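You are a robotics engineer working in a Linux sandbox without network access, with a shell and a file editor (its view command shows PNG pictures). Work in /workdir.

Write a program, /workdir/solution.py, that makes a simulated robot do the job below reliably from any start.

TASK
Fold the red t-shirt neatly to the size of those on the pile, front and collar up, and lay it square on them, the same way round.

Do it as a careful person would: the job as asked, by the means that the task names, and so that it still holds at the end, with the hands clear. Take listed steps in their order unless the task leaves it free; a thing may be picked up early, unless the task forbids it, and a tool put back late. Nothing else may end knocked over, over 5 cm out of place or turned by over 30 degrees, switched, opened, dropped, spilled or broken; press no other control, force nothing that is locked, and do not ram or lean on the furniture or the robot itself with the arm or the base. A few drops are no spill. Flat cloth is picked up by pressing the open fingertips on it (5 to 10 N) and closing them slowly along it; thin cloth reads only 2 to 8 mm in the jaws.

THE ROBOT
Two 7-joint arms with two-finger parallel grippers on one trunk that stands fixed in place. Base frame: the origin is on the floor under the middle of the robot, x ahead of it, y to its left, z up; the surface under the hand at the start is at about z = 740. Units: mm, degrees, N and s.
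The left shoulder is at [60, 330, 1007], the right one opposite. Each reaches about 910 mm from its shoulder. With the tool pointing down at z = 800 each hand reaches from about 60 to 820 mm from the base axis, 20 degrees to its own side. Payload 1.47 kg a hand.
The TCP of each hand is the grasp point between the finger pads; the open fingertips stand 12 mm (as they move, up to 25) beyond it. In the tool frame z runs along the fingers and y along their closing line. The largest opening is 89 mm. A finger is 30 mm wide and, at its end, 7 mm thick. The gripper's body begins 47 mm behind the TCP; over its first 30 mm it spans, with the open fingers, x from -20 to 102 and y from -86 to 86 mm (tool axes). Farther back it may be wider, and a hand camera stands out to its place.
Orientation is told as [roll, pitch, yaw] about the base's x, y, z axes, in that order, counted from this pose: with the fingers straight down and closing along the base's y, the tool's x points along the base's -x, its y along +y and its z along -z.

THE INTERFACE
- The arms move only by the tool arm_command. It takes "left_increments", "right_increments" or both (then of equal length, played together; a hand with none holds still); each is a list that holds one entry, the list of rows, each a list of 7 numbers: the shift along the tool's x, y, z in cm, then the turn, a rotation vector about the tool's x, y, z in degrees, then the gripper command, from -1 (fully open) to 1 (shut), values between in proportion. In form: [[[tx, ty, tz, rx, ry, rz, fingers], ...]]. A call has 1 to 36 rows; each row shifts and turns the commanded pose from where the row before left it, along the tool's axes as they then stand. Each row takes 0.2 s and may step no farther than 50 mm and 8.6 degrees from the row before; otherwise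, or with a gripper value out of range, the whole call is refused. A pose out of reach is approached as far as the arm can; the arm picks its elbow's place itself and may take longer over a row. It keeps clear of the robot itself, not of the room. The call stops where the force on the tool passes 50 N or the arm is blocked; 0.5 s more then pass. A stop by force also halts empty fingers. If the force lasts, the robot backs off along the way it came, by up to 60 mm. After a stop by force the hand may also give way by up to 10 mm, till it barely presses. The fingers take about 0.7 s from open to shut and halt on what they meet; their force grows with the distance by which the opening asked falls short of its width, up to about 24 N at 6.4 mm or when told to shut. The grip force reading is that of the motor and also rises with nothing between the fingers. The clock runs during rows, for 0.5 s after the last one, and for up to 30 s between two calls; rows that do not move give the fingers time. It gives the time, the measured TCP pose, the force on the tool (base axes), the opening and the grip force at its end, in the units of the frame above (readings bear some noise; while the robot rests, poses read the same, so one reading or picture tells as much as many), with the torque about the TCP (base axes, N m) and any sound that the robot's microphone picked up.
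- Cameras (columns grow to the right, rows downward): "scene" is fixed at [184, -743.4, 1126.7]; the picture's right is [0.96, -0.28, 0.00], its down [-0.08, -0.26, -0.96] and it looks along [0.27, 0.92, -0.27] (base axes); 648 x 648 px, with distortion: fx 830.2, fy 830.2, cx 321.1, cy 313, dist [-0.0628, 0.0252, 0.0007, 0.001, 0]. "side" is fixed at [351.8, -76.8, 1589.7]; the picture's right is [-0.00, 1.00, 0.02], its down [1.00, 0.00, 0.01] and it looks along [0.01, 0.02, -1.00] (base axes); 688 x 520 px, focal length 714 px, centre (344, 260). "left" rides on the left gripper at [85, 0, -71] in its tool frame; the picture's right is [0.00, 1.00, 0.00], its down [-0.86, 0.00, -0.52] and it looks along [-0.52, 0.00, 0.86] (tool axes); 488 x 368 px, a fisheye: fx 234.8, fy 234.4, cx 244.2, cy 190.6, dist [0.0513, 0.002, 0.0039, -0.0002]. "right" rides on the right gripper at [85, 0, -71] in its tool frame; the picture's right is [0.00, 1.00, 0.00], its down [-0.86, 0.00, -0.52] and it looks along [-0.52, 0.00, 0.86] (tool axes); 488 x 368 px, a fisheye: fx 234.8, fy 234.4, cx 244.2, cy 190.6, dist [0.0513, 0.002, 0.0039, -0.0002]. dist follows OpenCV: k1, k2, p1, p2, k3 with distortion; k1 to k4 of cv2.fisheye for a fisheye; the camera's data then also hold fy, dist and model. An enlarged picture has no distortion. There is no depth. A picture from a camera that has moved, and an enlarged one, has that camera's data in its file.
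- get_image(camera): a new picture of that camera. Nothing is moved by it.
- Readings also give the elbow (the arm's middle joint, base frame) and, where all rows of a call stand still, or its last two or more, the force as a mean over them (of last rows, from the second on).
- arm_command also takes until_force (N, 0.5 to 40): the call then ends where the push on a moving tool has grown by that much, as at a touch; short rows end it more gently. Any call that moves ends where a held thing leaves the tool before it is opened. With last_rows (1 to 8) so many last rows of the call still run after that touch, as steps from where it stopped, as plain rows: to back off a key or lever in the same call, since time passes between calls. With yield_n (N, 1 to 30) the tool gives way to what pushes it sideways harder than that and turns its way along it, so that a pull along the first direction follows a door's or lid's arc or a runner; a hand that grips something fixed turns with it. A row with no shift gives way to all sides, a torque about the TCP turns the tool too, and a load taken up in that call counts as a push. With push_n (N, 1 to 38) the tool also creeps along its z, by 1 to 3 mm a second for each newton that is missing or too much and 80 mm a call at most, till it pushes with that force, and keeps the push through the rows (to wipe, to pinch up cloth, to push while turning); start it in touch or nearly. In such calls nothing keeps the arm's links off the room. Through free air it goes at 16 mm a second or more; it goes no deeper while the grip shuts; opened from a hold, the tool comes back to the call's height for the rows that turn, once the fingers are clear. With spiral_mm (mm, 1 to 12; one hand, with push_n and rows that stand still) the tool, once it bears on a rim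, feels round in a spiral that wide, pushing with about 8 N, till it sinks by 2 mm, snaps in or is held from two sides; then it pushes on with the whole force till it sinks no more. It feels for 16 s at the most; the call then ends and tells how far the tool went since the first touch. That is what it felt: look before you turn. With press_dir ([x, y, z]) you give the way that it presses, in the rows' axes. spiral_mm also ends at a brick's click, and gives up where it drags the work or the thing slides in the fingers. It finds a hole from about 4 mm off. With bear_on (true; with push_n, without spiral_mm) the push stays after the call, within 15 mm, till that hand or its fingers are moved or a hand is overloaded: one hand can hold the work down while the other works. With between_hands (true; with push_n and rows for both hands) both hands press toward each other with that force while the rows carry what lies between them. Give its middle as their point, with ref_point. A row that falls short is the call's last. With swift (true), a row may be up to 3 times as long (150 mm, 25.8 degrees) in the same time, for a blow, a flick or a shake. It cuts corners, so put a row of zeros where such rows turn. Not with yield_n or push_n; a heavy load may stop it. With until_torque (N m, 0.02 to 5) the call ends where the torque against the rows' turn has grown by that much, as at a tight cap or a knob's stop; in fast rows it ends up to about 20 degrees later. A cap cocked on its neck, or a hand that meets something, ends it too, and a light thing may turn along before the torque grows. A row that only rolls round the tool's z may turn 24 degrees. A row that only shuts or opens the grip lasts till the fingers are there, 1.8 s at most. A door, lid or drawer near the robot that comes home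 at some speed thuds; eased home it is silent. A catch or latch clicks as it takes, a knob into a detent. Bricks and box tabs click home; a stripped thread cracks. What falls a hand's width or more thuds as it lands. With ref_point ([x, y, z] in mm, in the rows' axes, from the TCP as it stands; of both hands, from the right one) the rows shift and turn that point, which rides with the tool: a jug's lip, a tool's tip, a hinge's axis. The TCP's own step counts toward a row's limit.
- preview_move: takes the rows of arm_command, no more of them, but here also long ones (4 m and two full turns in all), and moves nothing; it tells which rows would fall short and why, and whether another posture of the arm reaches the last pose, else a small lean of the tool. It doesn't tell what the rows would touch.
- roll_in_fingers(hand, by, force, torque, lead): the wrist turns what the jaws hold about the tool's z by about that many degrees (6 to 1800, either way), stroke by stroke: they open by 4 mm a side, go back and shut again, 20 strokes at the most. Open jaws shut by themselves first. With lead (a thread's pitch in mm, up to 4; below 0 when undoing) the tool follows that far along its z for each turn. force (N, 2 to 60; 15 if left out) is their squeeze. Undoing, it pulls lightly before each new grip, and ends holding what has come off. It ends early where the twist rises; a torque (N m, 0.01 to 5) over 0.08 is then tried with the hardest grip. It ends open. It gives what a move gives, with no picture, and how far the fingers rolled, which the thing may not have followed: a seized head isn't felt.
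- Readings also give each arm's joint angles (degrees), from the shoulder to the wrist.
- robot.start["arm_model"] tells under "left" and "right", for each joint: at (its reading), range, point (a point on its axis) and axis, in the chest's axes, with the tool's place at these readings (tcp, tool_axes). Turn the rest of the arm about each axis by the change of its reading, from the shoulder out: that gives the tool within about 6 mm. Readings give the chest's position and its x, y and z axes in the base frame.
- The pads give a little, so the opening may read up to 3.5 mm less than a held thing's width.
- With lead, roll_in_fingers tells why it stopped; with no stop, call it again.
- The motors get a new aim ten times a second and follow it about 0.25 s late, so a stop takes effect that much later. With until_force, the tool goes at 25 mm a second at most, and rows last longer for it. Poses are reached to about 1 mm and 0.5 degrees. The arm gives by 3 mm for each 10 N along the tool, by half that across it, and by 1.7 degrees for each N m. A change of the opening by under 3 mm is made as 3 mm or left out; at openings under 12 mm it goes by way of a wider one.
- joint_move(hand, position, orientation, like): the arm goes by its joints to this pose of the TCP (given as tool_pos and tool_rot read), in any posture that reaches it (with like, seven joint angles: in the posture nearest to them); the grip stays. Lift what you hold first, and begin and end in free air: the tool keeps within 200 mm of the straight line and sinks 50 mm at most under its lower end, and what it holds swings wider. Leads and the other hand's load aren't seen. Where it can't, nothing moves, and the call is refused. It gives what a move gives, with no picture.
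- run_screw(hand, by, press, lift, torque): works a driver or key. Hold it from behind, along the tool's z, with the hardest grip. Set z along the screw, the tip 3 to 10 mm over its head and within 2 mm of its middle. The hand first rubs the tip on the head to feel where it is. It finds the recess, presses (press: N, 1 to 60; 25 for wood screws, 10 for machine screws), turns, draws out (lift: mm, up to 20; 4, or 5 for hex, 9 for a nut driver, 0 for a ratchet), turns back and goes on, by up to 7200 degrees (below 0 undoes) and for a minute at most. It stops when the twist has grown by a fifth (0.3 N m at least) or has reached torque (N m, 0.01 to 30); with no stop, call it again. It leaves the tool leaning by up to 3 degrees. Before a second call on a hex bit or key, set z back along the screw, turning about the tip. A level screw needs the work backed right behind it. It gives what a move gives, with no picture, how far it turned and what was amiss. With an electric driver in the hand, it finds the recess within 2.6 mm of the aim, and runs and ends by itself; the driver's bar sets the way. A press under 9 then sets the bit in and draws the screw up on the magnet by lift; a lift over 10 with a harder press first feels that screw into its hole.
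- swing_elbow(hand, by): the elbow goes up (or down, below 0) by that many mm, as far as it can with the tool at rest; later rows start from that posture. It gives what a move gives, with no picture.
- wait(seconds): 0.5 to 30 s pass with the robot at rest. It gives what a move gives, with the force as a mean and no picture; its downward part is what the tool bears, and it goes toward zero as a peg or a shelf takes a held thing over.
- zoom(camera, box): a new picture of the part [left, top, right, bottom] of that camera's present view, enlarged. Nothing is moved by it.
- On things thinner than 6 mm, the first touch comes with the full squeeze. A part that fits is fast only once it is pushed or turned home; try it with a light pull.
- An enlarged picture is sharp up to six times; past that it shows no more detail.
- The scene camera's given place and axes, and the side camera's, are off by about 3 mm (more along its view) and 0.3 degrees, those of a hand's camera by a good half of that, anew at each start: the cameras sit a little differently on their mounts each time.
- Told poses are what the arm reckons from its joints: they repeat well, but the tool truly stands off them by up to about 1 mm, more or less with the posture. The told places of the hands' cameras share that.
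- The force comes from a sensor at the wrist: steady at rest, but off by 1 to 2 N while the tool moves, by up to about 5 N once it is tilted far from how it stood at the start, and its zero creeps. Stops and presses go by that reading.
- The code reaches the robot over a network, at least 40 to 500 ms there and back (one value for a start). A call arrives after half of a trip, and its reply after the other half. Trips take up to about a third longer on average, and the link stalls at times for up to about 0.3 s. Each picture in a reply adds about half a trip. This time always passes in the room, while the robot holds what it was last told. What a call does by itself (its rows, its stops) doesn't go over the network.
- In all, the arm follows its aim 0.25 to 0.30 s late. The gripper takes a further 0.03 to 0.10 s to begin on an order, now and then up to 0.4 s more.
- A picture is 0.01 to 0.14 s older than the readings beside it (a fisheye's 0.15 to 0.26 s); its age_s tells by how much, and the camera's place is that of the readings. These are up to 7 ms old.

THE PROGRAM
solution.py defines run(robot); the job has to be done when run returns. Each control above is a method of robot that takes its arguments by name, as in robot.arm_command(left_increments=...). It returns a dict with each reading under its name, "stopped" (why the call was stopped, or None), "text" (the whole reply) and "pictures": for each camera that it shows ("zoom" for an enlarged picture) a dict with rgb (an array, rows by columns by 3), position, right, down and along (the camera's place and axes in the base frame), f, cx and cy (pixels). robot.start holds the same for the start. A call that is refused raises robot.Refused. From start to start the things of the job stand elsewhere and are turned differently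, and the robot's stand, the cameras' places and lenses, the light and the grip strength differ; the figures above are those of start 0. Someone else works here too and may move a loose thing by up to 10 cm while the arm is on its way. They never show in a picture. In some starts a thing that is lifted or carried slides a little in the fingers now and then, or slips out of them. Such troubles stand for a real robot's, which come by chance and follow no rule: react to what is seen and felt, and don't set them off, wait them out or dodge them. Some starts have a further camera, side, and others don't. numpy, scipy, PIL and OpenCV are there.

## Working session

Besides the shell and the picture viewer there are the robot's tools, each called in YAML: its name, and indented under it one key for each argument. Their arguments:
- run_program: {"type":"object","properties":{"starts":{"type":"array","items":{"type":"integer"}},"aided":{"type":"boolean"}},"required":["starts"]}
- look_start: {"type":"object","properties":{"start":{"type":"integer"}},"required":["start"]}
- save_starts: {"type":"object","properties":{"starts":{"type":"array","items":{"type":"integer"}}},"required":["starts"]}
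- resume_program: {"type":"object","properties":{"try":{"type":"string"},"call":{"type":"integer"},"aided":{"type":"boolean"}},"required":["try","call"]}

Start 0 reads:
time_s: 0.0
left_tool_pos: [459.2, 60.2, 987.2]
left_tool_rot: [0.1, 0.0, 0.0]
left_ft_force: [0.0, 0.0, 0.0]
left_wrist_torque: [0.0, 0.0, 0.0]
left_width: 88.8
left_grip_force: 0.0
left_joint angles: [28.8, 1.7, 5.4, 111.6, -0.3, 66.8, -145.8]
left_elbow: [110.9, 296.2, 1298.0]
right_tool_pos: [426.6, -309.7, 1020.2]
right_tool_rot: [0.0, 0.0, 0.1]
right_ft_force: [0.0, 0.0, 0.0]
right_wrist_torque: [0.0, 0.0, 0.0]
right_width: 88.8
right_grip_force: 0.1
right_joint angles: [65.8, -36.8, -49.1, 128.0, -27.4, 79.4, -151.6]
right_elbow: [36.0, -481.0, 1262.0]
chest position: [0.0, -0.1, 1007.0]
chest axes: [[1.0, 0.0004, 0.0], [-0.0004, 1.0, 0.0], [0.0, 0.0, 1.0]]
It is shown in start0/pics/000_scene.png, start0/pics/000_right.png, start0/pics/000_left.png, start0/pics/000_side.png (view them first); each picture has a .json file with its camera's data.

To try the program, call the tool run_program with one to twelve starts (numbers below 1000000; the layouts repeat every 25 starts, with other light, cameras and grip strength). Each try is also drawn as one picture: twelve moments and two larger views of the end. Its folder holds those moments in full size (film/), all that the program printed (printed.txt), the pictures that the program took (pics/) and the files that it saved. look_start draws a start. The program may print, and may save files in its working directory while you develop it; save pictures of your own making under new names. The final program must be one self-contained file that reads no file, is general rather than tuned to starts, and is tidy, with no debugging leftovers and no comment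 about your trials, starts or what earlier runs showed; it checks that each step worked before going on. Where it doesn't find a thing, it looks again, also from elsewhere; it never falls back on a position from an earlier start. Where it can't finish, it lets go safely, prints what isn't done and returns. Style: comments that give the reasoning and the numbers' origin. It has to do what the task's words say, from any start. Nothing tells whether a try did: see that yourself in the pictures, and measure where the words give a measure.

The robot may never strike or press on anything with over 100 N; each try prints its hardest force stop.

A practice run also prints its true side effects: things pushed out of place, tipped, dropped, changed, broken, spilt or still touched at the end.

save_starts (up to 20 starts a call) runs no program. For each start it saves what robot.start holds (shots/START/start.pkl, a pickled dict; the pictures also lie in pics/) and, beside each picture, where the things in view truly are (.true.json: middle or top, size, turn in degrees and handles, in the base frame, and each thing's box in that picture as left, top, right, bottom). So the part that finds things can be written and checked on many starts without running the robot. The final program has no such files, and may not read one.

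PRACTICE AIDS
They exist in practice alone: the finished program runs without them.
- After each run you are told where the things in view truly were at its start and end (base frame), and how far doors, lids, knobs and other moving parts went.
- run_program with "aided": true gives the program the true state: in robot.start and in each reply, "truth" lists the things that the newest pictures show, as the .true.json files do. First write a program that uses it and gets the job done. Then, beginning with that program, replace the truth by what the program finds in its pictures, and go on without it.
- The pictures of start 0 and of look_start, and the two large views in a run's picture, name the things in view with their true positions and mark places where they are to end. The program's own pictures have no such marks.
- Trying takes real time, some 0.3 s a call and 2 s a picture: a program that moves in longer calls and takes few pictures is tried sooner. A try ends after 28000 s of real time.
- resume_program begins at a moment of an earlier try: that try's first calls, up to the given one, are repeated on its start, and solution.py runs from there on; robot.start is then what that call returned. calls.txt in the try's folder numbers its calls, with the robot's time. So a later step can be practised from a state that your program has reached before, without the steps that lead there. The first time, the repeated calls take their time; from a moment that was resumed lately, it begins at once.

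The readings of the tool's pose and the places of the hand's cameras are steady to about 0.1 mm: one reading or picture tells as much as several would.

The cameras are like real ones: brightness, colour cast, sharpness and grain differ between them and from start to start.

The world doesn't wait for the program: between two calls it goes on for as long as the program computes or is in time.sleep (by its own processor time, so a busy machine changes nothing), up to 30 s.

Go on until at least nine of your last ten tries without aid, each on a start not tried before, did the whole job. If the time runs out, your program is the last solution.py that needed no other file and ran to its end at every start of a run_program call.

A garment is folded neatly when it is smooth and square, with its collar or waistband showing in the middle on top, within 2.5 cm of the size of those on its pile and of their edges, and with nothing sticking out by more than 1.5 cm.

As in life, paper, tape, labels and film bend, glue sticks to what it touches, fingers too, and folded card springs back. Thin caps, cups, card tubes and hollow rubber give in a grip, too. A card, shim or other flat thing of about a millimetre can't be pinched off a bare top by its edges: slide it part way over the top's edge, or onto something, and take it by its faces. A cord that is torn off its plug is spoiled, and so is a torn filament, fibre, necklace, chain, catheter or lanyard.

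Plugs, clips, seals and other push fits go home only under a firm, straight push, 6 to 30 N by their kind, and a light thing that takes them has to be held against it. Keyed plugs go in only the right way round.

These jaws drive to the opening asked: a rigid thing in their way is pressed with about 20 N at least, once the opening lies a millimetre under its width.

```bash
cd /workdir && ls -laR . | head -60 && cat start0/pics/*.json && nproc && free -g && python3 -V
```

```text
.:
total 16
drwxr-xr-x  4 agent agent 4096 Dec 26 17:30 .
drwxr-xr-x 22 root  root  4096 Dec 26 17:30 ..
drwxr-xr-x  2 agent agent 4096 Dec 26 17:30 pics
drwxr-xr-x  3 agent agent 4096 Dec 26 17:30 start0

./pics:
total 8
drwxr-xr-x 2 agent agent 4096 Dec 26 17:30 .
drwxr-xr-x 4 agent agent 4096 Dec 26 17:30 ..

./start0:
total 12
drwxr-xr-x 3 agent agent 4096 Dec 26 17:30 .
drwxr-xr-x 4 agent agent 4096 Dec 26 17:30 ..
drwxr-xr-x 2 agent agent 4096 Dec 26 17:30 pics

./start0/pics:
total 1372
drwxr-xr-x 2 agent agent   4096 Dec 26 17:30 .
drwxr-xr-x 3 agent agent   4096 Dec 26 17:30 ..
-rw-r--r-- 1 agent agent    267 Jan  1  1970 000_left.json
-rw-r--r-- 1 agent agent 239252 Jan  1  1970 000_left.png
-rw-r--r-- 1 agent agent    267 Jan  1  1970 000_right.json
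-rw-r--r-- 1 agent agent 239363 Jan  1  1970 000_right.png
-rw-r--r-- 1 agent agent    272 Jan  1  1970 000_scene.json
-rw-r--r-- 1 agent agent 490018 Jan  1  1970 000_scene.png
-rw-r--r-- 1 agent agent    196 Jan  1  1970 000_side.json
-rw-r--r-- 1 agent agent 405305 Jan  1  1970 000_side.png
{"position": [374.6, 59.8, 1058.6], "right": [0.0017, 1.0, 0.0016], "down": [0.8563, -0.0022, 0.5164], "along": [0.5164, 0.0006, -0.8563], "f": 234.8, "cx": 244.2, "cy": 190.6, "fy": 234.4, "dist": [0.0513, 0.002, 0.0039, -0.0002], "model": "fisheye", "age_s": 0.188}{"position": [341.9, -311.2, 1091.8], "right": [0.0, 1.0, -0.0007], "down": [0.8556, 0.0004, 0.5177], "along": [0.5177, -0.0006, -0.8556], "f": 234.8, "cx": 244.2, "cy": 190.6, "fy": 234.4, "dist": [0.0513, 0.002, 0.0039, -0.0002], "model": "fisheye", "age_s": 0.235}{"position": [184.0, -743.4, 1126.7], "right": [0.9595, -0.2816, 0.0], "down": [-0.0759, -0.2586, -0.963], "along": [0.2712, 0.924, -0.2695], "f": 830.2, "cx": 321.1, "cy": 313.0, "fy": 830.2, "dist": [-0.0628, 0.0252, 0.0007, 0.001, 0], "model": "radial", "age_s": 0.046}{"position": [351.8, -76.8, 1589.7], "right": [-0.0004, 0.9998, 0.0175], "down": [0.9999, 0.0002, 0.0137], "along": [0.0136, 0.0175, -0.9998], "f": 714.3, "cx": 344.0, "cy": 260.0, "age_s": 0.039}2
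               total        used        free      shared  buff/cache   available
Mem:               3           0           3           0           0           3
Swap:              0           0           0
Python 3.13.15
```

View /workdir/start0/pics/000_scene.png

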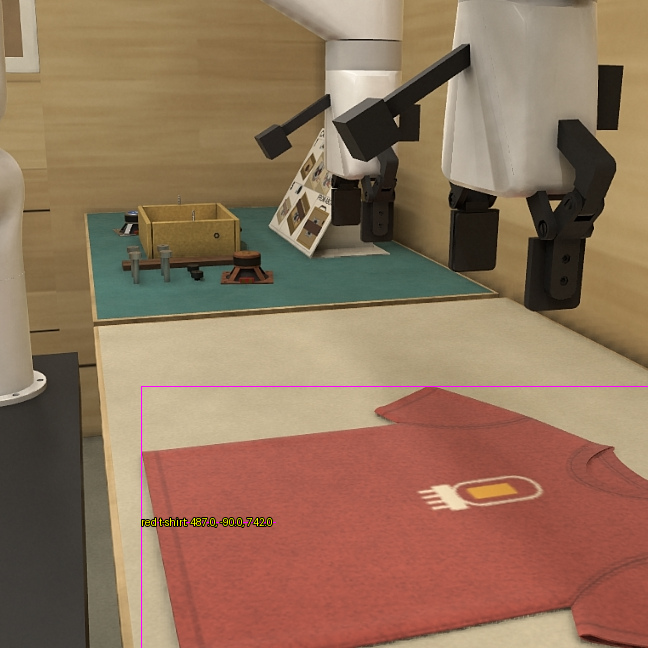

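View /workdir/start0/pics/000_side.png

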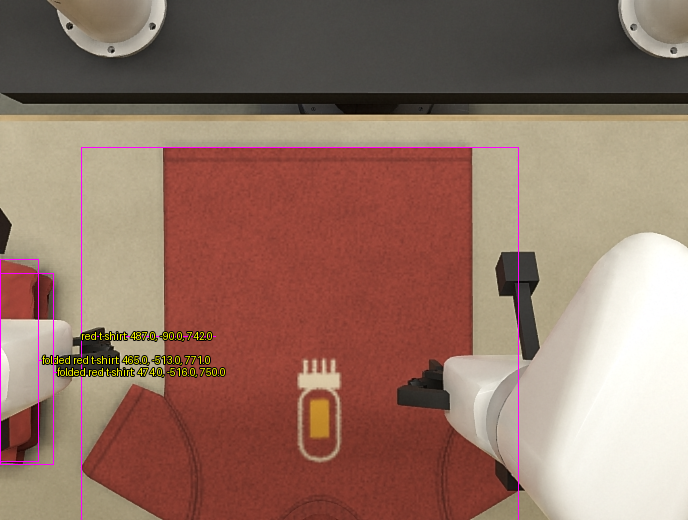

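View /workdir/start0/pics/000_left.png

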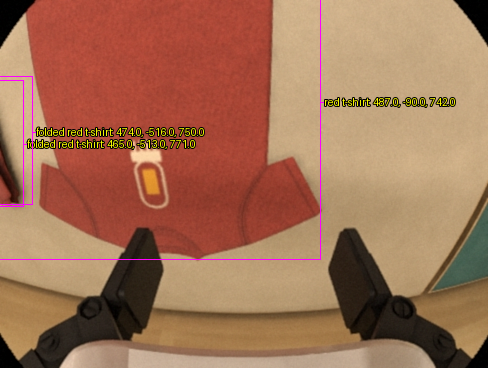

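View /workdir/start0/pics/000_right.png

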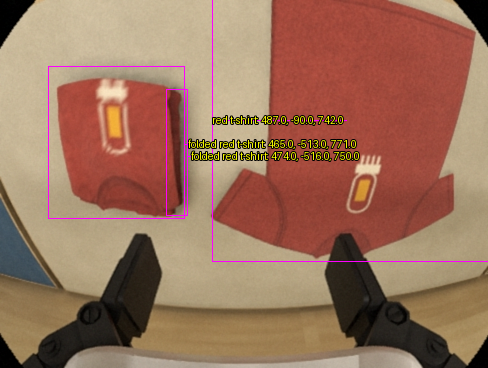

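save_starts:
  starts: [0,1,2,3,4,5,6,7,8,9,10,11,12]

```text
shots/0: start.pkl, pics/000_scene.true.json, pics/000_right.true.json, pics/000_left.true.json, pics/000_side.true.json
shots/1: start.pkl, pics/000_scene.true.json, pics/000_right.true.json, pics/000_left.true.json, pics/000_side.true.json
shots/2: start.pkl, pics/000_scene.true.json, pics/000_right.true.json, pics/000_left.true.json, pics/000_side.true.json
shots/3: start.pkl, pics/000_scene.true.json, pics/000_right.true.json, pics/000_left.true.json, pics/000_side.true.json
shots/4: start.pkl, pics/000_scene.true.json, pics/000_right.true.json, pics/000_left.true.json, pics/000_side.true.json
shots/5: start.pkl, pics/000_scene.true.json, pics/000_right.true.json, pics/000_left.true.json, pics/000_side.true.json
shots/6: start.pkl, pics/000_scene.true.json, pics/000_right.true.json, pics/000_left.true.json, pics/000_side.true.json
shots/7: start.pkl, pics/000_scene.true.json, pics/000_right.true.json, pics/000_left.true.json, pics/000_side.true.json
shots/8: start.pkl, pics/000_scene.true.json, pics/000_right.true.json, pics/000_left.true.json, pics/000_side.true.json
shots/9: start.pkl, pics/000_scene.true.json, pics/000_right.true.json, pics/000_left.true.json, pics/000_side.true.json
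shots/10: start.pkl, pics/000_scene.true.json, pics/000_right.true.json, pics/000_left.true.json, pics/000_side.true.json
shots/11: start.pkl, pics/000_scene.true.json, pics/000_right.true.json, pics/000_left.true.json, pics/000_side.true.json
shots/12: start.pkl, pics/000_scene.true.json, pics/000_right.true.json, pics/000_left.true.json, pics/000_side.true.json
```

```bash
cd /workdir && ls shots/0 shots/0/pics && cat shots/0/pics/000_right.true.json && echo && python3 -c "
import pickle,json
s=pickle.load(open('shots/0/start.pkl','rb'))
for k,v in s.items():
    if k=='pictures':
        print(k,{c:{a:(b if a!='rgb' else b.shape) for a,b in p.items()} for c,p in v.items()})
    else: print(k,':',v)
"
for i in $(seq 0 12); do python3 -c "
import json,glob
d={}
for f in glob.glob('shots/$i/pics/*.true.json'):
    j=json.load(open(f))
    for t in (j if isinstance(j,list) else j.get('things',j)):
        t=dict(t); t.pop('box',None)
        d[json.dumps(t)]=1
print($i)
for k in d: print('   ',k)
"; done; pip list 2>/dev/null
```

```text
shots/0:
pics
start.pkl

shots/0/pics:
000_left.json
000_left.png
000_left.true.json
000_right.json
000_right.png
000_right.true.json
000_scene.json
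000_scene.png
000_scene.true.json
000_side.json
000_side.png
000_side.true.json
{"time_s": 0.0, "things": [{"name": "red t-shirt", "centre": [487.0, -90.0, 742.0], "corners": [[227.0, 92.0, 742.0], [227.0, -272.0, 743.0], [614.0, -364.0, 743.0], [614.0, 185.0, 743.0]], "top_z": 747.0, "own_corners": [[227.0, 92.0, 742.0], [227.0, -272.0, 743.0], [614.0, -364.0, 743.0], [614.0, 185.0, 743.0]], "lies_open": 1.0, "neck": [711.0, -90.0, 742.0], "box": [212, -18, 499, 261]}, {"name": "folded red t-shirt", "centre": [465.0, -513.0, 771.0], "size": [215.0, 244.0, 21.0], "yaw": -97.0, "tilt": 0, "foot_top_z": [761.0, 781.0], "box": [48, 66, 184, 218]}, {"name": "folded red t-shirt", "centre": [474.0, -516.0, 750.0], "size": [215.0, 244.0, 21.0], "yaw": -100.0, "tilt": 0, "foot_top_z": [738.0, 762.0], "box": [166, 89, 187, 215]}]}
stopped : None
text : time_s: 0.0
left_tool_pos: [459.2, 60.2, 987.2]
left_tool_rot: [0.1, 0.0, 0.0]
left_ft_force: [0.0, 0.0, 0.0]
left_wrist_torque: [0.0, 0.0, 0.0]
left_width: 88.8
left_grip_force: 0.0
left_joint angles: [28.8, 1.7, 5.4, 111.6, -0.3, 66.8, -145.8]
left_elbow: [110.9, 296.2, 1298.0]
right_tool_pos: [426.6, -309.7, 1020.2]
right_tool_rot: [0.0, 0.0, 0.1]
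right_ft_force: [0.0, 0.0, 0.0]
right_wrist_torque: [0.0, 0.0, 0.0]
right_width: 88.8
right_grip_force: 0.1
right_joint angles: [65.8, -36.8, -49.1, 128.0, -27.4, 79.4, -151.6]
right_elbow: [36.0, -481.0, 1262.0]
chest position: [0.0, -0.1, 1007.0]
chest axes: [[1.0, 0.0004, 0.0], [-0.0004, 1.0, 0.0], [0.0, 0.0, 1.0]]
time_s : 0.0
left_tool_pos : [459.2, 60.2, 987.2]
left_tool_rot : [0.1, 0.0, 0.0]
left_ft_force : [0.0, 0.0, 0.0]
left_wrist_torque : [0.0, 0.0, 0.0]
left_width : 88.8
left_grip_force : 0.0
left_joint angles : [28.8, 1.7, 5.4, 111.6, -0.3, 66.8, -145.8]
left_elbow : [110.9, 296.2, 1298.0]
right_tool_pos : [426.6, -309.7, 1020.2]
right_tool_rot : [0.0, 0.0, 0.1]
right_ft_force : [0.0, 0.0, 0.0]
right_wrist_torque : [0.0, 0.0, 0.0]
right_width : 88.8
right_grip_force : 0.1
right_joint angles : [65.8, -36.8, -49.1, 128.0, -27.4, 79.4, -151.6]
right_elbow : [36.0, -481.0, 1262.0]
chest position : [0.0, -0.1, 1007.0]
chest axes : [[1.0, 0.0004, 0.0], [-0.0004, 1.0, 0.0], [0.0, 0.0, 1.0]]
pictures {'scene': {'position': array([ 184. , -743.4, 1126.7]), 'right': array([ 0.9595, -0.2816,  0.    ]), 'down': array([-0.0759, -0.2586, -0.963 ]), 'along': array([ 0.2712,  0.924 , -0.2695]), 'f': 830.2, 'cx': 321.1, 'cy': 313.0, 'fy': 830.2, 'dist': array([-0.0628,  0.0252,  0.0007,  0.001 ,  0.    ]), 'model': 'radial', 'age_s': 0.046, 'rgb': (648, 648, 3)}, 'right': {'position': array([ 341.9, -311.2, 1091.8]), 'right': array([ 0.e+00,  1.e+00, -7.e-04]), 'down': array([8.556e-01, 4.000e-04, 5.177e-01]), 'along': array([ 5.177e-01, -6.000e-04, -8.556e-01]), 'f': 234.8, 'cx': 244.2, 'cy': 190.6, 'fy': 234.4, 'dist': array([ 0.0513,  0.002 ,  0.0039, -0.0002]), 'model': 'fisheye', 'age_s': 0.235, 'rgb': (368, 488, 3)}, 'left': {'position': array([ 374.6,   59.8, 1058.6]),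 'right': array([0.0017, 1.    , 0.0016]), 'down': array([ 0.8563, -0.0022,  0.5164]), 'along': array([ 5.164e-01,  6.000e-04, -8.563e-01]), 'f': 234.8, 'cx': 244.2, 'cy': 190.6, 'fy': 234.4, 'dist': array([ 0.0513,  0.002 ,  0.0039, -0.0002]), 'model': 'fisheye', 'age_s': 0.188, 'rgb': (368, 488, 3)}, 'side': {'position': array([ 351.8,  -76.8, 1589.7]), 'right': array([-4.000e-04,  9.998e-01,  1.750e-02]), 'down': array([9.999e-01, 2.000e-04, 1.370e-02]), 'along': array([ 0.0136,  0.0175, -0.9998]), 'f': 714.3, 'cx': 344.0, 'cy': 260.0, 'age_s': 0.039, 'rgb': (520, 688, 3)}}
arm_model : {'left': {'at': [28.81, 1.71, 5.37, 111.57, -0.25, 66.83, -145.79], 'range': [[-175.0, 175.0], [-116.0, 118.0], [-175.0, 175.0], [-3.0, 181.0], [-175.0, 175.0], [-95.0, 178.0], [-175.0, 175.0]], 'point': [[60.0, 330.0, 0.0], [60.0, 330.0, 0.0], [67.6, 325.8, 292.9], [111.1, 296.3, 291.3], [396.6, 102.2, 227.2], [396.6, 102.2, 227.2], [459.3, 59.6, 130.1]], 'axis': [[0.0, 0.0, -1.0], [0.482, 0.8762, 0.0], [-0.0261, 0.0143, -0.9996], [0.5618, 0.8272, -0.0028], [-0.7593, 0.5171, 0.3951], [0.5633, 0.8263, 0.0013], [0.0007, -0.002, 1.0]], 'slides': [False, False, False, False, False, False, False], 'tcp': [459.2, 59.9, -19.7], 'tool_axes': [[-1.0, 0.0013, 0.0007], [0.0013, 1.0, 0.002], [-0.0007, 0.002, -1.0]]}, 'right': {'at': [65.81, -36.8, -49.12, 127.95, -27.45, 79.41, -151.56], 'range': [[-175.0, 175.0], [-116.0, 118.0], [-175.0, 175.0], [-3.0, 181.0], [-175.0, 175.0], [-95.0, 178.0], [-175.0, 175.0]], 'point': [[60.0, -330.0, 0.0], [60.0, -330.0, 0.0], [-11.9, -490.1, 234.6], [35.6, -481.3, 255.2], [359.6, -346.1, 260.0], [359.6, -346.1, 260.0], [426.5, -309.9, 163.1]], 'axis': [[0.0, 0.0, 1.0], [-0.9122, 0.4098, 0.0], [-0.2455, -0.5464, 0.8007], [-0.349, 0.8204, 0.4529], [0.8641, 0.4687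, -0.1833], [-0.4769, 0.879, -0.0003], [0.0005, 0.0, -1.0]], 'slides': [False, False, False, False, False, False, False], 'tcp': [426.6, -309.9, 13.3], 'tool_axes': [[-1.0, -0.0006, -0.0005], [-0.0006, 1.0, 0.0], [0.0005, 0.0, -1.0]]}}
0
    {"name": "red t-shirt", "centre": [487.0, -90.0, 742.0], "corners": [[227.0, 92.0, 742.0], [227.0, -272.0, 743.0], [614.0, -364.0, 743.0], [614.0, 185.0, 743.0]], "top_z": 747.0, "own_corners": [[227.0, 92.0, 742.0], [227.0, -272.0, 743.0], [614.0, -364.0, 743.0], [614.0, 185.0, 743.0]], "lies_open": 1.0, "neck": [711.0, -90.0, 742.0]}
    {"name": "folded red t-shirt", "centre": [465.0, -513.0, 771.0], "size": [215.0, 244.0, 21.0], "yaw": -97.0, "tilt": 0, "foot_top_z": [761.0, 781.0]}
    {"name": "folded red t-shirt", "centre": [474.0, -516.0, 750.0], "size": [215.0, 244.0, 21.0], "yaw": -100.0, "tilt": 0, "foot_top_z": [738.0, 762.0]}
1
    {"name": "red t-shirt", "centre": [492.0, 83.0, 742.0], "corners": [[214.0, 236.0, 742.0], [254.0, -127.0, 743.0], [648.0, -176.0, 743.0], [588.0, 370.0, 743.0]], "top_z": 748.0, "own_corners": [[214.0, 236.0, 742.0], [254.0, -127.0, 743.0], [648.0, -176.0, 743.0], [588.0, 370.0, 743.0]], "lies_open": 1.0, "neck": [715.0, 108.0, 742.0]}
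    {"name": "folded red t-shirt", "centre": [344.0, -378.0, 771.0], "size": [215.0, 244.0, 21.0], "yaw": -90.0, "tilt": 0, "foot_top_z": [761.0, 781.0]}
    {"name": "folded red t-shirt", "centre": [353.0, -375.0, 750.0], "size": [215.0, 244.0, 21.0], "yaw": -93.0, "tilt": 0, "foot_top_z": [738.0, 762.0]}
2
    {"name": "red t-shirt", "centre": [464.0, 27.0, 742.0], "corners": [[199.0, -147.0, 743.0], [582.0, -252.0, 743.0], [600.0, 297.0, 743.0], [210.0, 218.0, 742.0]], "top_z": 748.0, "own_corners": [[210.0, 218.0, 742.0], [199.0, -147.0, 743.0], [582.0, -252.0, 743.0], [600.0, 297.0, 743.0]], "lies_open": 1.0, "neck": [688.0, 20.0, 742.0]}
    {"name": "folded red t-shirt", "centre": [404.0, -424.0, 771.0], "size": [215.0, 244.0, 21.0], "yaw": -88.0, "tilt": 0, "foot_top_z": [761.0, 781.0]}
    {"name": "folded red t-shirt", "centre": [413.0, -420.0, 750.0], "size": [215.0, 244.0, 21.0], "yaw": -91.0, "tilt": 0, "foot_top_z": [738.0, 762.0]}
3
    {"name": "red t-shirt", "centre": [522.0, 91.0, 742.0], "corners": [[260.0, 271.0, 742.0], [264.0, -94.0, 743.0], [652.0, -182.0, 743.0], [646.0, 367.0, 743.0]], "top_z": 748.0, "own_corners": [[260.0, 271.0, 742.0], [264.0, -94.0, 743.0], [652.0, -182.0, 743.0], [646.0, 367.0, 743.0]], "lies_open": 1.0, "neck": [746.0, 93.0, 742.0]}
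    {"name": "folded red t-shirt", "centre": [432.0, -365.0, 771.0], "size": [215.0, 244.0, 21.0], "yaw": -101.0, "tilt": 0, "foot_top_z": [761.0, 781.0]}
    {"name": "folded red t-shirt", "centre": [441.0, -368.0, 750.0], "size": [215.0, 244.0, 21.0], "yaw": -104.0, "tilt": 0, "foot_top_z": [738.0, 762.0]}
4
    {"name": "red t-shirt", "centre": [490.0, 82.0, 742.0], "corners": [[229.0, 263.0, 742.0], [232.0, -102.0, 743.0], [619.0, -191.0, 743.0], [615.0, 358.0, 743.0]], "top_z": 748.0, "own_corners": [[229.0, 263.0, 742.0], [232.0, -102.0, 743.0], [619.0, -191.0, 743.0], [615.0, 358.0, 743.0]], "lies_open": 1.0, "neck": [714.0, 84.0, 742.0]}
    {"name": "folded red t-shirt", "centre": [440.0, -375.0, 771.0], "size": [215.0, 244.0, 21.0], "yaw": -78.0, "tilt": 0, "foot_top_z": [761.0, 781.0]}
    {"name": "folded red t-shirt", "centre": [451.0, -362.0, 750.0], "size": [215.0, 244.0, 21.0], "yaw": -80.0, "tilt": 0, "foot_top_z": [738.0, 762.0]}
5
    {"name": "red t-shirt", "centre": [532.0, 107.0, 742.0], "corners": [[257.0, 265.0, 742.0], [290.0, -98.0, 743.0], [683.0, -155.0, 743.0], [633.0, 392.0, 743.0]], "top_z": 748.0, "own_corners": [[257.0, 265.0, 742.0], [290.0, -98.0, 743.0], [683.0, -155.0, 743.0], [633.0, 392.0, 743.0]], "lies_open": 1.0, "neck": [755.0, 127.0, 742.0]}
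    {"name": "folded red t-shirt", "centre": [415.0, -363.0, 771.0], "size": [215.0, 244.0, 21.0], "yaw": -94.0, "tilt": 0, "foot_top_z": [761.0, 781.0]}
    {"name": "folded red t-shirt", "centre": [424.0, -364.0, 750.0], "size": [215.0, 244.0, 21.0], "yaw": -97.0, "tilt": 0, "foot_top_z": [738.0, 762.0]}
6
    {"name": "red t-shirt", "centre": [465.0, 47.0, 742.0], "corners": [[203.0, 226.0, 742.0], [208.0, -139.0, 743.0], [596.0, -225.0, 743.0], [588.0, 324.0, 742.0]], "top_z": 748.0, "own_corners": [[203.0, 226.0, 742.0], [208.0, -139.0, 743.0], [596.0, -225.0, 743.0], [588.0, 324.0, 742.0]], "lies_open": 1.0, "neck": [689.0, 51.0, 742.0]}
    {"name": "folded red t-shirt", "centre": [455.0, -434.0, 771.0], "size": [215.0, 244.0, 21.0], "yaw": -90.0, "tilt": 0, "foot_top_z": [761.0, 781.0]}
    {"name": "folded red t-shirt", "centre": [464.0, -430.0, 750.0], "size": [215.0, 244.0, 21.0], "yaw": -92.0, "tilt": 0, "foot_top_z": [738.0, 762.0]}
7
    {"name": "red t-shirt", "centre": [484.0, 166.0, 742.0], "corners": [[205.0, 317.0, 742.0], [247.0, -45.0, 743.0], [642.0, -92.0, 742.0], [578.0, 453.0, 743.0]], "top_z": 748.0, "own_corners": [[205.0, 317.0, 742.0], [247.0, -45.0, 743.0], [642.0, -92.0, 742.0], [578.0, 453.0, 743.0]], "lies_open": 1.0, "neck": [706.0, 192.0, 742.0]}
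    {"name": "folded red t-shirt", "centre": [450.0, -340.0, 771.0], "size": [215.0, 244.0, 21.0], "yaw": -81.0, "tilt": 0, "foot_top_z": [761.0, 781.0]}
    {"name": "folded red t-shirt", "centre": [462.0, -328.0, 750.0], "size": [215.0, 244.0, 21.0], "yaw": -84.0, "tilt": 0, "foot_top_z": [738.0, 762.0]}
8
    {"name": "red t-shirt", "centre": [529.0, 61.0, 742.0], "corners": [[251.0, 214.0, 742.0], [291.0, -149.0, 743.0], [685.0, -198.0, 743.0], [625.0, 348.0, 742.0]], "top_z": 748.0, "own_corners": [[251.0, 214.0, 742.0], [291.0, -149.0, 743.0], [685.0, -198.0, 743.0], [625.0, 348.0, 742.0]], "lies_open": 1.0, "neck": [752.0, 86.0, 742.0]}
    {"name": "folded red t-shirt", "centre": [372.0, -420.0, 771.0], "size": [215.0, 244.0, 21.0], "yaw": -81.0, "tilt": 0, "foot_top_z": [761.0, 781.0]}
    {"name": "folded red t-shirt", "centre": [384.0, -409.0, 750.0], "size": [215.0, 244.0, 21.0], "yaw": -84.0, "tilt": 0, "foot_top_z": [738.0, 762.0]}
9
    {"name": "red t-shirt", "centre": [498.0, 52.0, 742.0], "corners": [[225.0, 213.0, 742.0], [254.0, -150.0, 743.0], [646.0, -212.0, 743.0], [603.0, 335.0, 743.0]], "top_z": 748.0, "own_corners": [[225.0, 213.0, 742.0], [254.0, -150.0, 743.0], [646.0, -212.0, 743.0], [603.0, 335.0, 743.0]], "lies_open": 1.0, "neck": [721.0, 70.0, 742.0]}
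    {"name": "folded red t-shirt", "centre": [423.0, -411.0, 771.0], "size": [215.0, 244.0, 21.0], "yaw": -89.0, "tilt": 0, "foot_top_z": [761.0, 781.0]}
    {"name": "folded red t-shirt", "centre": [432.0, -407.0, 750.0], "size": [215.0, 244.0, 21.0], "yaw": -92.0, "tilt": 0, "foot_top_z": [738.0, 762.0]}
10
    {"name": "red t-shirt", "centre": [498.0, 42.0, 742.0], "corners": [[233.0, -132.0, 743.0], [616.0, -236.0, 743.0], [634.0, 312.0, 743.0], [244.0, 233.0, 742.0]], "top_z": 748.0, "own_corners": [[244.0, 233.0, 742.0], [233.0, -132.0, 743.0], [616.0, -236.0, 743.0], [634.0, 312.0, 743.0]], "lies_open": 1.0, "neck": [722.0, 35.0, 742.0]}
    {"name": "folded red t-shirt", "centre": [546.0, -434.0, 771.0], "size": [215.0, 244.0, 21.0], "yaw": -105.0, "tilt": 0, "foot_top_z": [761.0, 781.0]}
    {"name": "folded red t-shirt", "centre": [556.0, -436.0, 750.0], "size": [215.0, 244.0, 21.0], "yaw": -107.0, "tilt": 0, "foot_top_z": [738.0, 762.0]}
11
    {"name": "red t-shirt", "centre": [484.0, -63.0, 742.0], "corners": [[222.0, 117.0, 742.0], [226.0, -248.0, 743.0], [614.0, -336.0, 743.0], [608.0, 213.0, 743.0]], "top_z": 747.0, "own_corners": [[222.0, 117.0, 742.0], [226.0, -248.0, 743.0], [614.0, -336.0, 743.0], [608.0, 213.0, 743.0]], "lies_open": 1.0, "neck": [708.0, -60.0, 742.0]}
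    {"name": "folded red t-shirt", "centre": [432.0, -511.0, 771.0], "size": [215.0, 244.0, 21.0], "yaw": -76.0, "tilt": 0, "foot_top_z": [761.0, 781.0]}
    {"name": "folded red t-shirt", "centre": [442.0, -498.0, 750.0], "size": [215.0, 244.0, 21.0], "yaw": -79.0, "tilt": 0, "foot_top_z": [738.0, 762.0]}
12
    {"name": "red t-shirt", "centre": [510.0, 91.0, 742.0], "corners": [[252.0, 276.0, 742.0], [248.0, -89.0, 743.0], [634.0, -185.0, 743.0], [640.0, 364.0, 743.0]], "top_z": 748.0, "own_corners": [[252.0, 276.0, 742.0], [248.0, -89.0, 743.0], [634.0, -185.0, 743.0], [640.0, 364.0, 743.0]], "lies_open": 1.0, "neck": [734.0, 89.0, 742.0]}
    {"name": "folded red t-shirt", "centre": [426.0, -341.0, 771.0], "size": [215.0, 244.0, 21.0], "yaw": -104.0, "tilt": 0, "foot_top_z": [761.0, 781.0]}
    {"name": "folded red t-shirt", "centre": [435.0, -342.0, 750.0], "size": [215.0, 244.0, 21.0], "yaw": -107.0, "tilt": 0, "foot_top_z": [738.0, 762.0]}
```

```bash
cd /workdir && mkdir -p tmp && cat > tmp/mont.py <<'E'
import pickle,cv2,numpy as np,sys
rows=[]
for i in map(int,sys.argv[2:]):
    s=pickle.load(open(f'shots/{i}/start.pkl','rb'))
    r=[]
    for c in ['scene','side','left','right']:
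        im=s['pictures'][c]['rgb'] if c in s['pictures'] else np.zeros((300,400,3),np.uint8)
        r.append(cv2.resize(im,(400,300)))
    rows.append(np.hstack(r))
    print(i,s['left_tool_pos'],s['left_tool_rot'],s['right_tool_pos'],s['right_tool_rot'],s['chest position'],{c:(p['rgb'].shape,p['f'],p.get('model'),p['position']) for c,p in s['pictures'].items()})
cv2.imwrite(sys.argv[1],np.vstack(rows)[:,:,::-1])
E
python3 tmp/mont.py tmp/m1.png 1 2 3 4 5 6; python3 -c "
import importlib
for m in ['numpy','scipy','cv2','PIL','matplotlib','mujoco','numba','torch','skimage']:
    try: print(m, importlib.import_module(m).__version__)
    except Exception as e: print(m,'-')
"; which gcc g++ cc
```

```text
1 [449.8, 252.3, 1011.1] [-0.1, 0.0, 0.1] [443.0, -135.3, 1033.3] [0.1, 0.0, -0.1] [0.1, 0.1, 1006.9] {'scene': ((648, 648, 3), 830.2, 'radial', array([ 777.2, -478.2, 1027.5])), 'right': ((368, 488, 3), 234.8, 'fisheye', array([ 357.1, -134.3, 1104.9])), 'left': ((368, 488, 3), 234.8, 'fisheye', array([ 364.1,  252. , 1082.3])), 'side': ((520, 688, 3), 714.3, None, array([  73.1,   70.7, 1550. ]))}
2 [430.5, 169.4, 1003.2] [0.0, 0.0, 0.0] [460.4, -207.6, 1007.5] [0.0, -0.1, 0.0] [0.1, -0.1, 1007.0] {'scene': ((648, 648, 3), 830.2, 'radial', array([ 804.7, -512.4, 1063.7])), 'right': ((368, 488, 3), 234.8, 'fisheye', array([ 375.8, -208.8, 1079. ])), 'left': ((368, 488, 3), 234.8, 'fisheye', array([ 346.1,  169.3, 1074.4])), 'side': ((520, 688, 3), 714.3, None, array([ 107.1,   35.8, 1555.8]))}
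3 [446.8, 284.4, 982.5] [-0.1, 0.0, 0.2] [445.7, -125.2, 1052.1] [0.0, 0.0, -0.1] [-0.1, -0.1, 1006.9] {'scene': ((648, 648, 3), 830.2, 'radial', array([ 113.7, -529.9, 1166.8])), 'right': ((368, 488, 3), 234.8, 'fisheye', array([ 361.5, -125.9, 1123.5])), 'left': ((368, 488, 3), 234.8, 'fisheye', array([ 362.6,  284.2, 1053.9])), 'side': ((520, 688, 3), 714.3, None, array([ 134.2,  229.5, 1566.2]))}
4 [425.1, 278.7, 1041.4] [0.0, -0.1, 0.0] [448.9, -112.8, 1042.8] [0.0, 0.0, 0.0] [-0.0, -0.0, 1007.2] {'scene': ((648, 648, 3), 830.2, 'radial', array([  85.2,  713.6, 1065. ])), 'right': ((368, 488, 3), 234.8, 'fisheye', array([ 363.4, -111.4, 1114. ])), 'left': ((368, 488, 3), 234.8, 'fisheye', array([ 339.5,  278.6, 1112.8])), 'side': ((520, 688, 3), 714.3, None, array([ 402.3,   76.6, 1616.5]))}
5 [433.1, 312.9, 1011.2] [0.0, 0.0, 0.1] [449.7, -109.2, 1044.5] [0.0, 0.0, 0.0] [0.0, 0.1, 1007.0] {'scene': ((648, 648, 3), 830.2, 'radial', array([  46.9, 1042.6, 1271.3])), 'right': ((368, 488, 3), 234.8, 'fisheye', array([ 363.8, -108.6, 1116.1])), 'left': ((368, 488, 3), 234.8, 'fisheye', array([ 347.4,  312.6, 1082.3])), 'side': ((520, 688, 3), 714.3, None, array([ 533.7,  -53.2, 1589. ]))}
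6 [430.4, 170.8, 1060.6] [0.0, 0.0, 0.1] [571.0, -205.8, 988.5] [0.0, -0.1, 0.0] [0.0, -0.1, 1006.9] {'scene': ((648, 648, 3), 770.3, 'radial', array([ 290.6, -688.5, 1140.6])), 'right': ((368, 488, 3), 234.8, 'fisheye', array([ 485.1, -206.8, 1059.9])), 'left': ((368, 488, 3), 234.8, 'fisheye', array([ 345.4,  170.3, 1131.6])), 'side': ((520, 688, 3), 714.3, None, array([ 205.6,  103.8, 1594.8]))}
numpy 2.3.5
scipy 1.16.1
cv2 4.12.0
PIL 12.3.0
matplotlib -
mujoco 3.10.0
numba -
torch -
skimage -which: no gcc in (/usr/local/sbin:/usr/local/bin:/usr/sbin:/usr/bin:/sbin:/bin)
which: no g++ in (/usr/local/sbin:/usr/local/bin:/usr/sbin:/usr/bin:/sbin:/bin)
which: no cc in (/usr/local/sbin:/usr/local/bin:/usr/sbin:/usr/bin:/sbin:/bin)
```

View /workdir/tmp/m1.png

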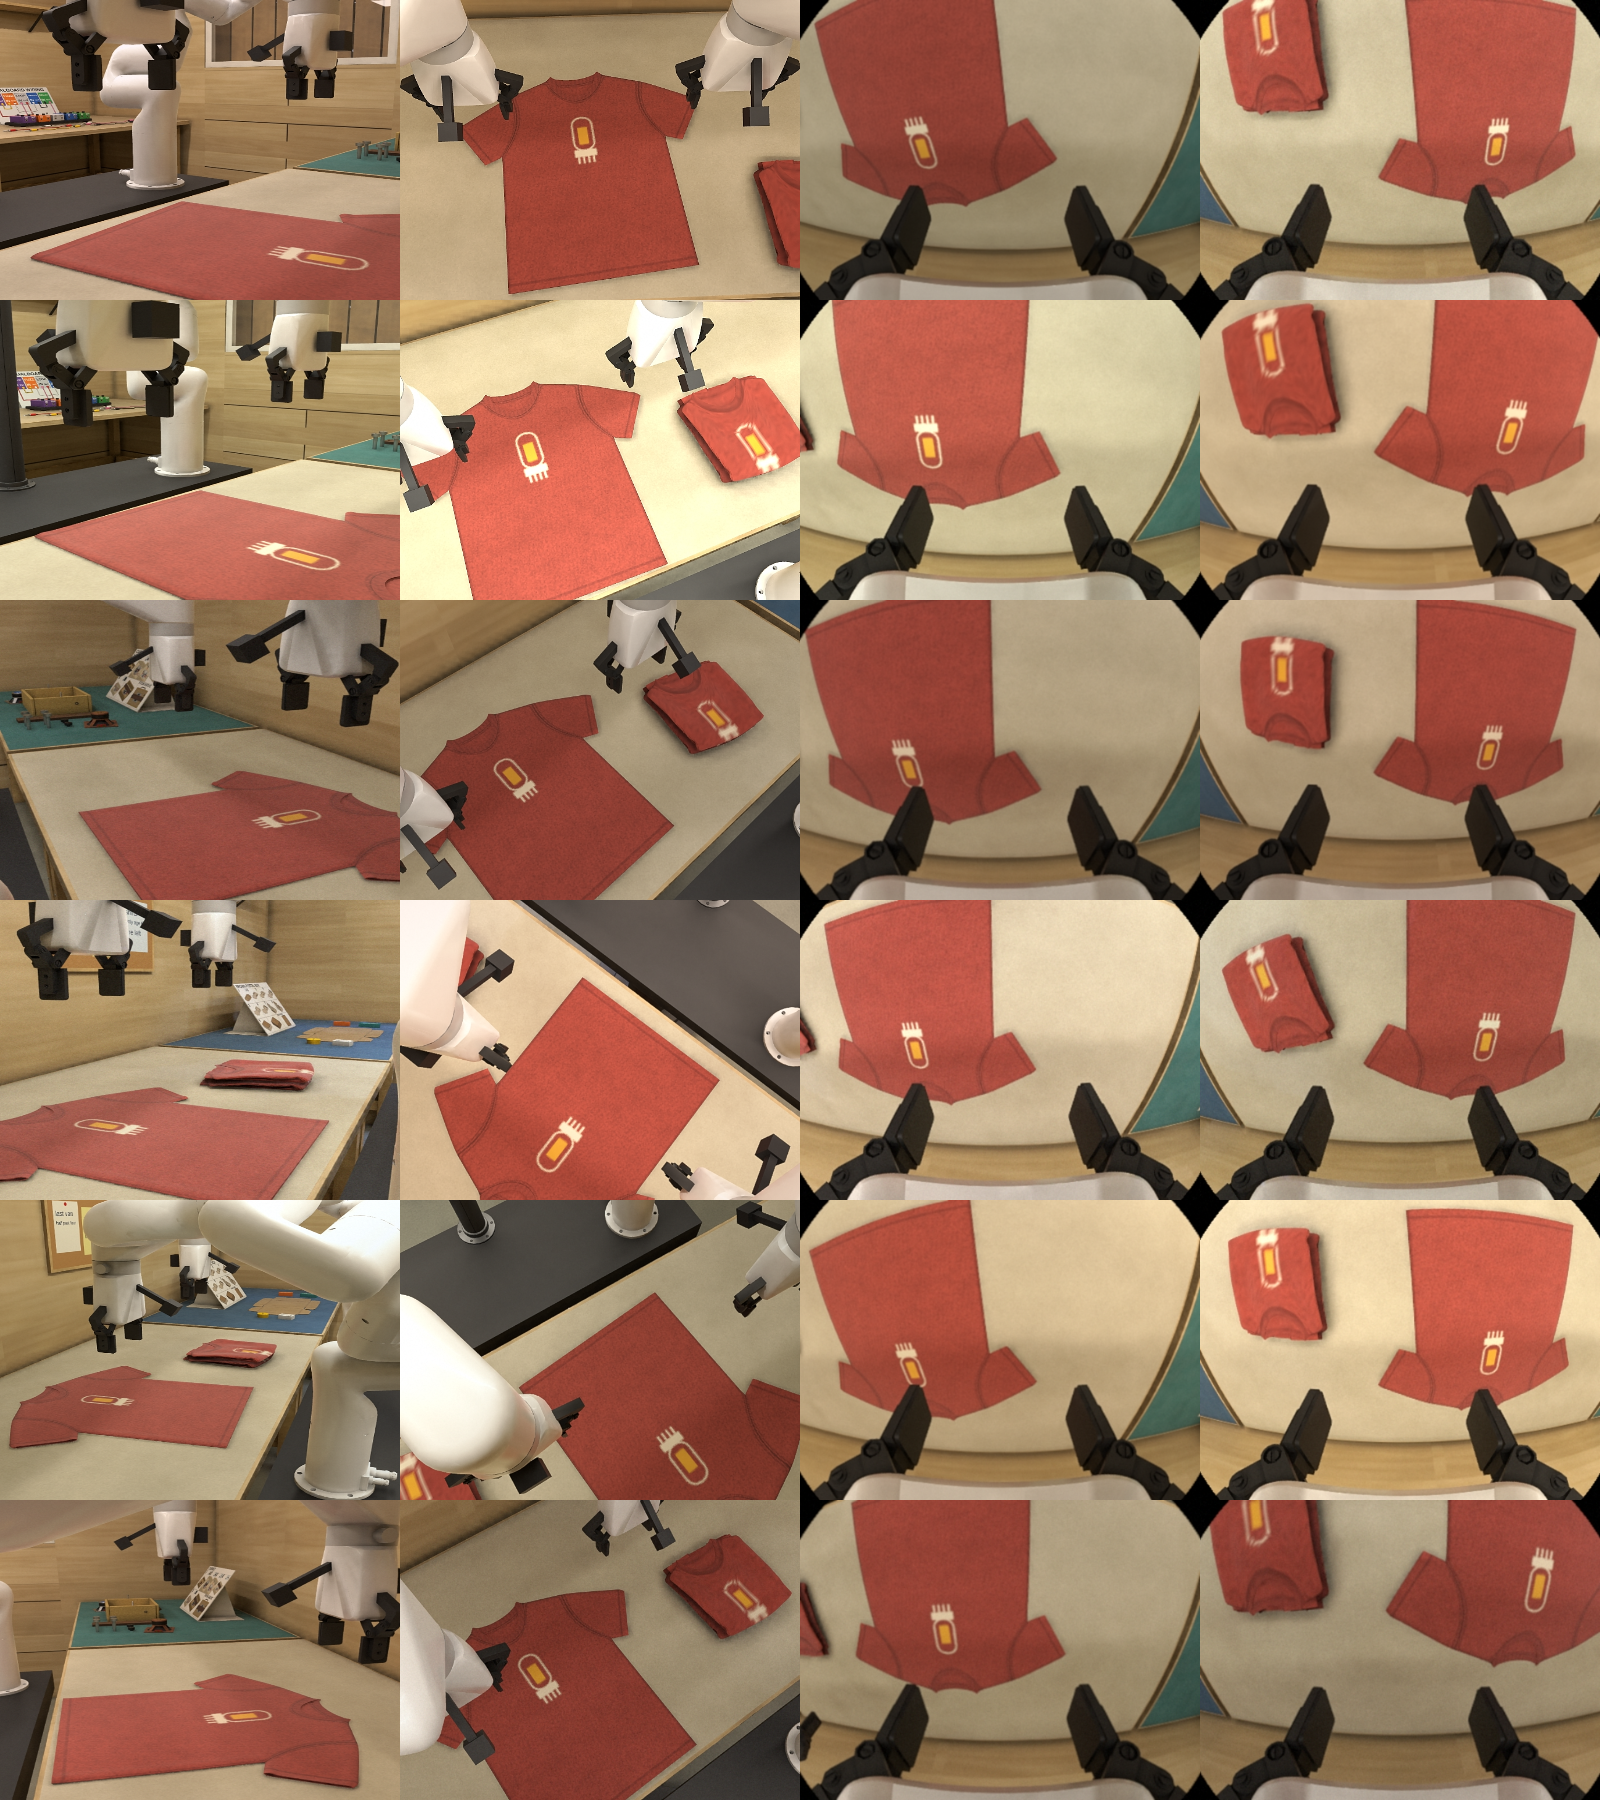

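save_starts:
  starts: [13,14,15,16,17,18,19,20,21,22,23,24]

```text
shots/13: start.pkl, pics/000_scene.true.json, pics/000_right.true.json, pics/000_left.true.json, pics/000_side.true.json
shots/14: start.pkl, pics/000_scene.true.json, pics/000_right.true.json, pics/000_left.true.json, pics/000_side.true.json
shots/15: start.pkl, pics/000_scene.true.json, pics/000_right.true.json, pics/000_left.true.json, pics/000_side.true.json
shots/16: start.pkl, pics/000_scene.true.json, pics/000_right.true.json, pics/000_left.true.json, pics/000_side.true.json
shots/17: start.pkl, pics/000_scene.true.json, pics/000_right.true.json, pics/000_left.true.json, pics/000_side.true.json
shots/18: start.pkl, pics/000_scene.true.json, pics/000_right.true.json, pics/000_left.true.json, pics/000_side.true.json
shots/19: start.pkl, pics/000_scene.true.json, pics/000_right.true.json, pics/000_left.true.json, pics/000_side.true.json
shots/20: start.pkl, pics/000_scene.true.json, pics/000_right.true.json, pics/000_left.true.json, pics/000_side.true.json
shots/21: start.pkl, pics/000_scene.true.json, pics/000_right.true.json, pics/000_left.true.json, pics/000_side.true.json
shots/22: start.pkl, pics/000_scene.true.json, pics/000_right.true.json, pics/000_left.true.json, pics/000_side.true.json
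shots/23: start.pkl, pics/000_scene.true.json, pics/000_right.true.json, pics/000_left.true.json, pics/000_side.true.json
shots/24: start.pkl, pics/000_scene.true.json, pics/000_right.true.json, pics/000_left.true.json, pics/000_side.true.json
```

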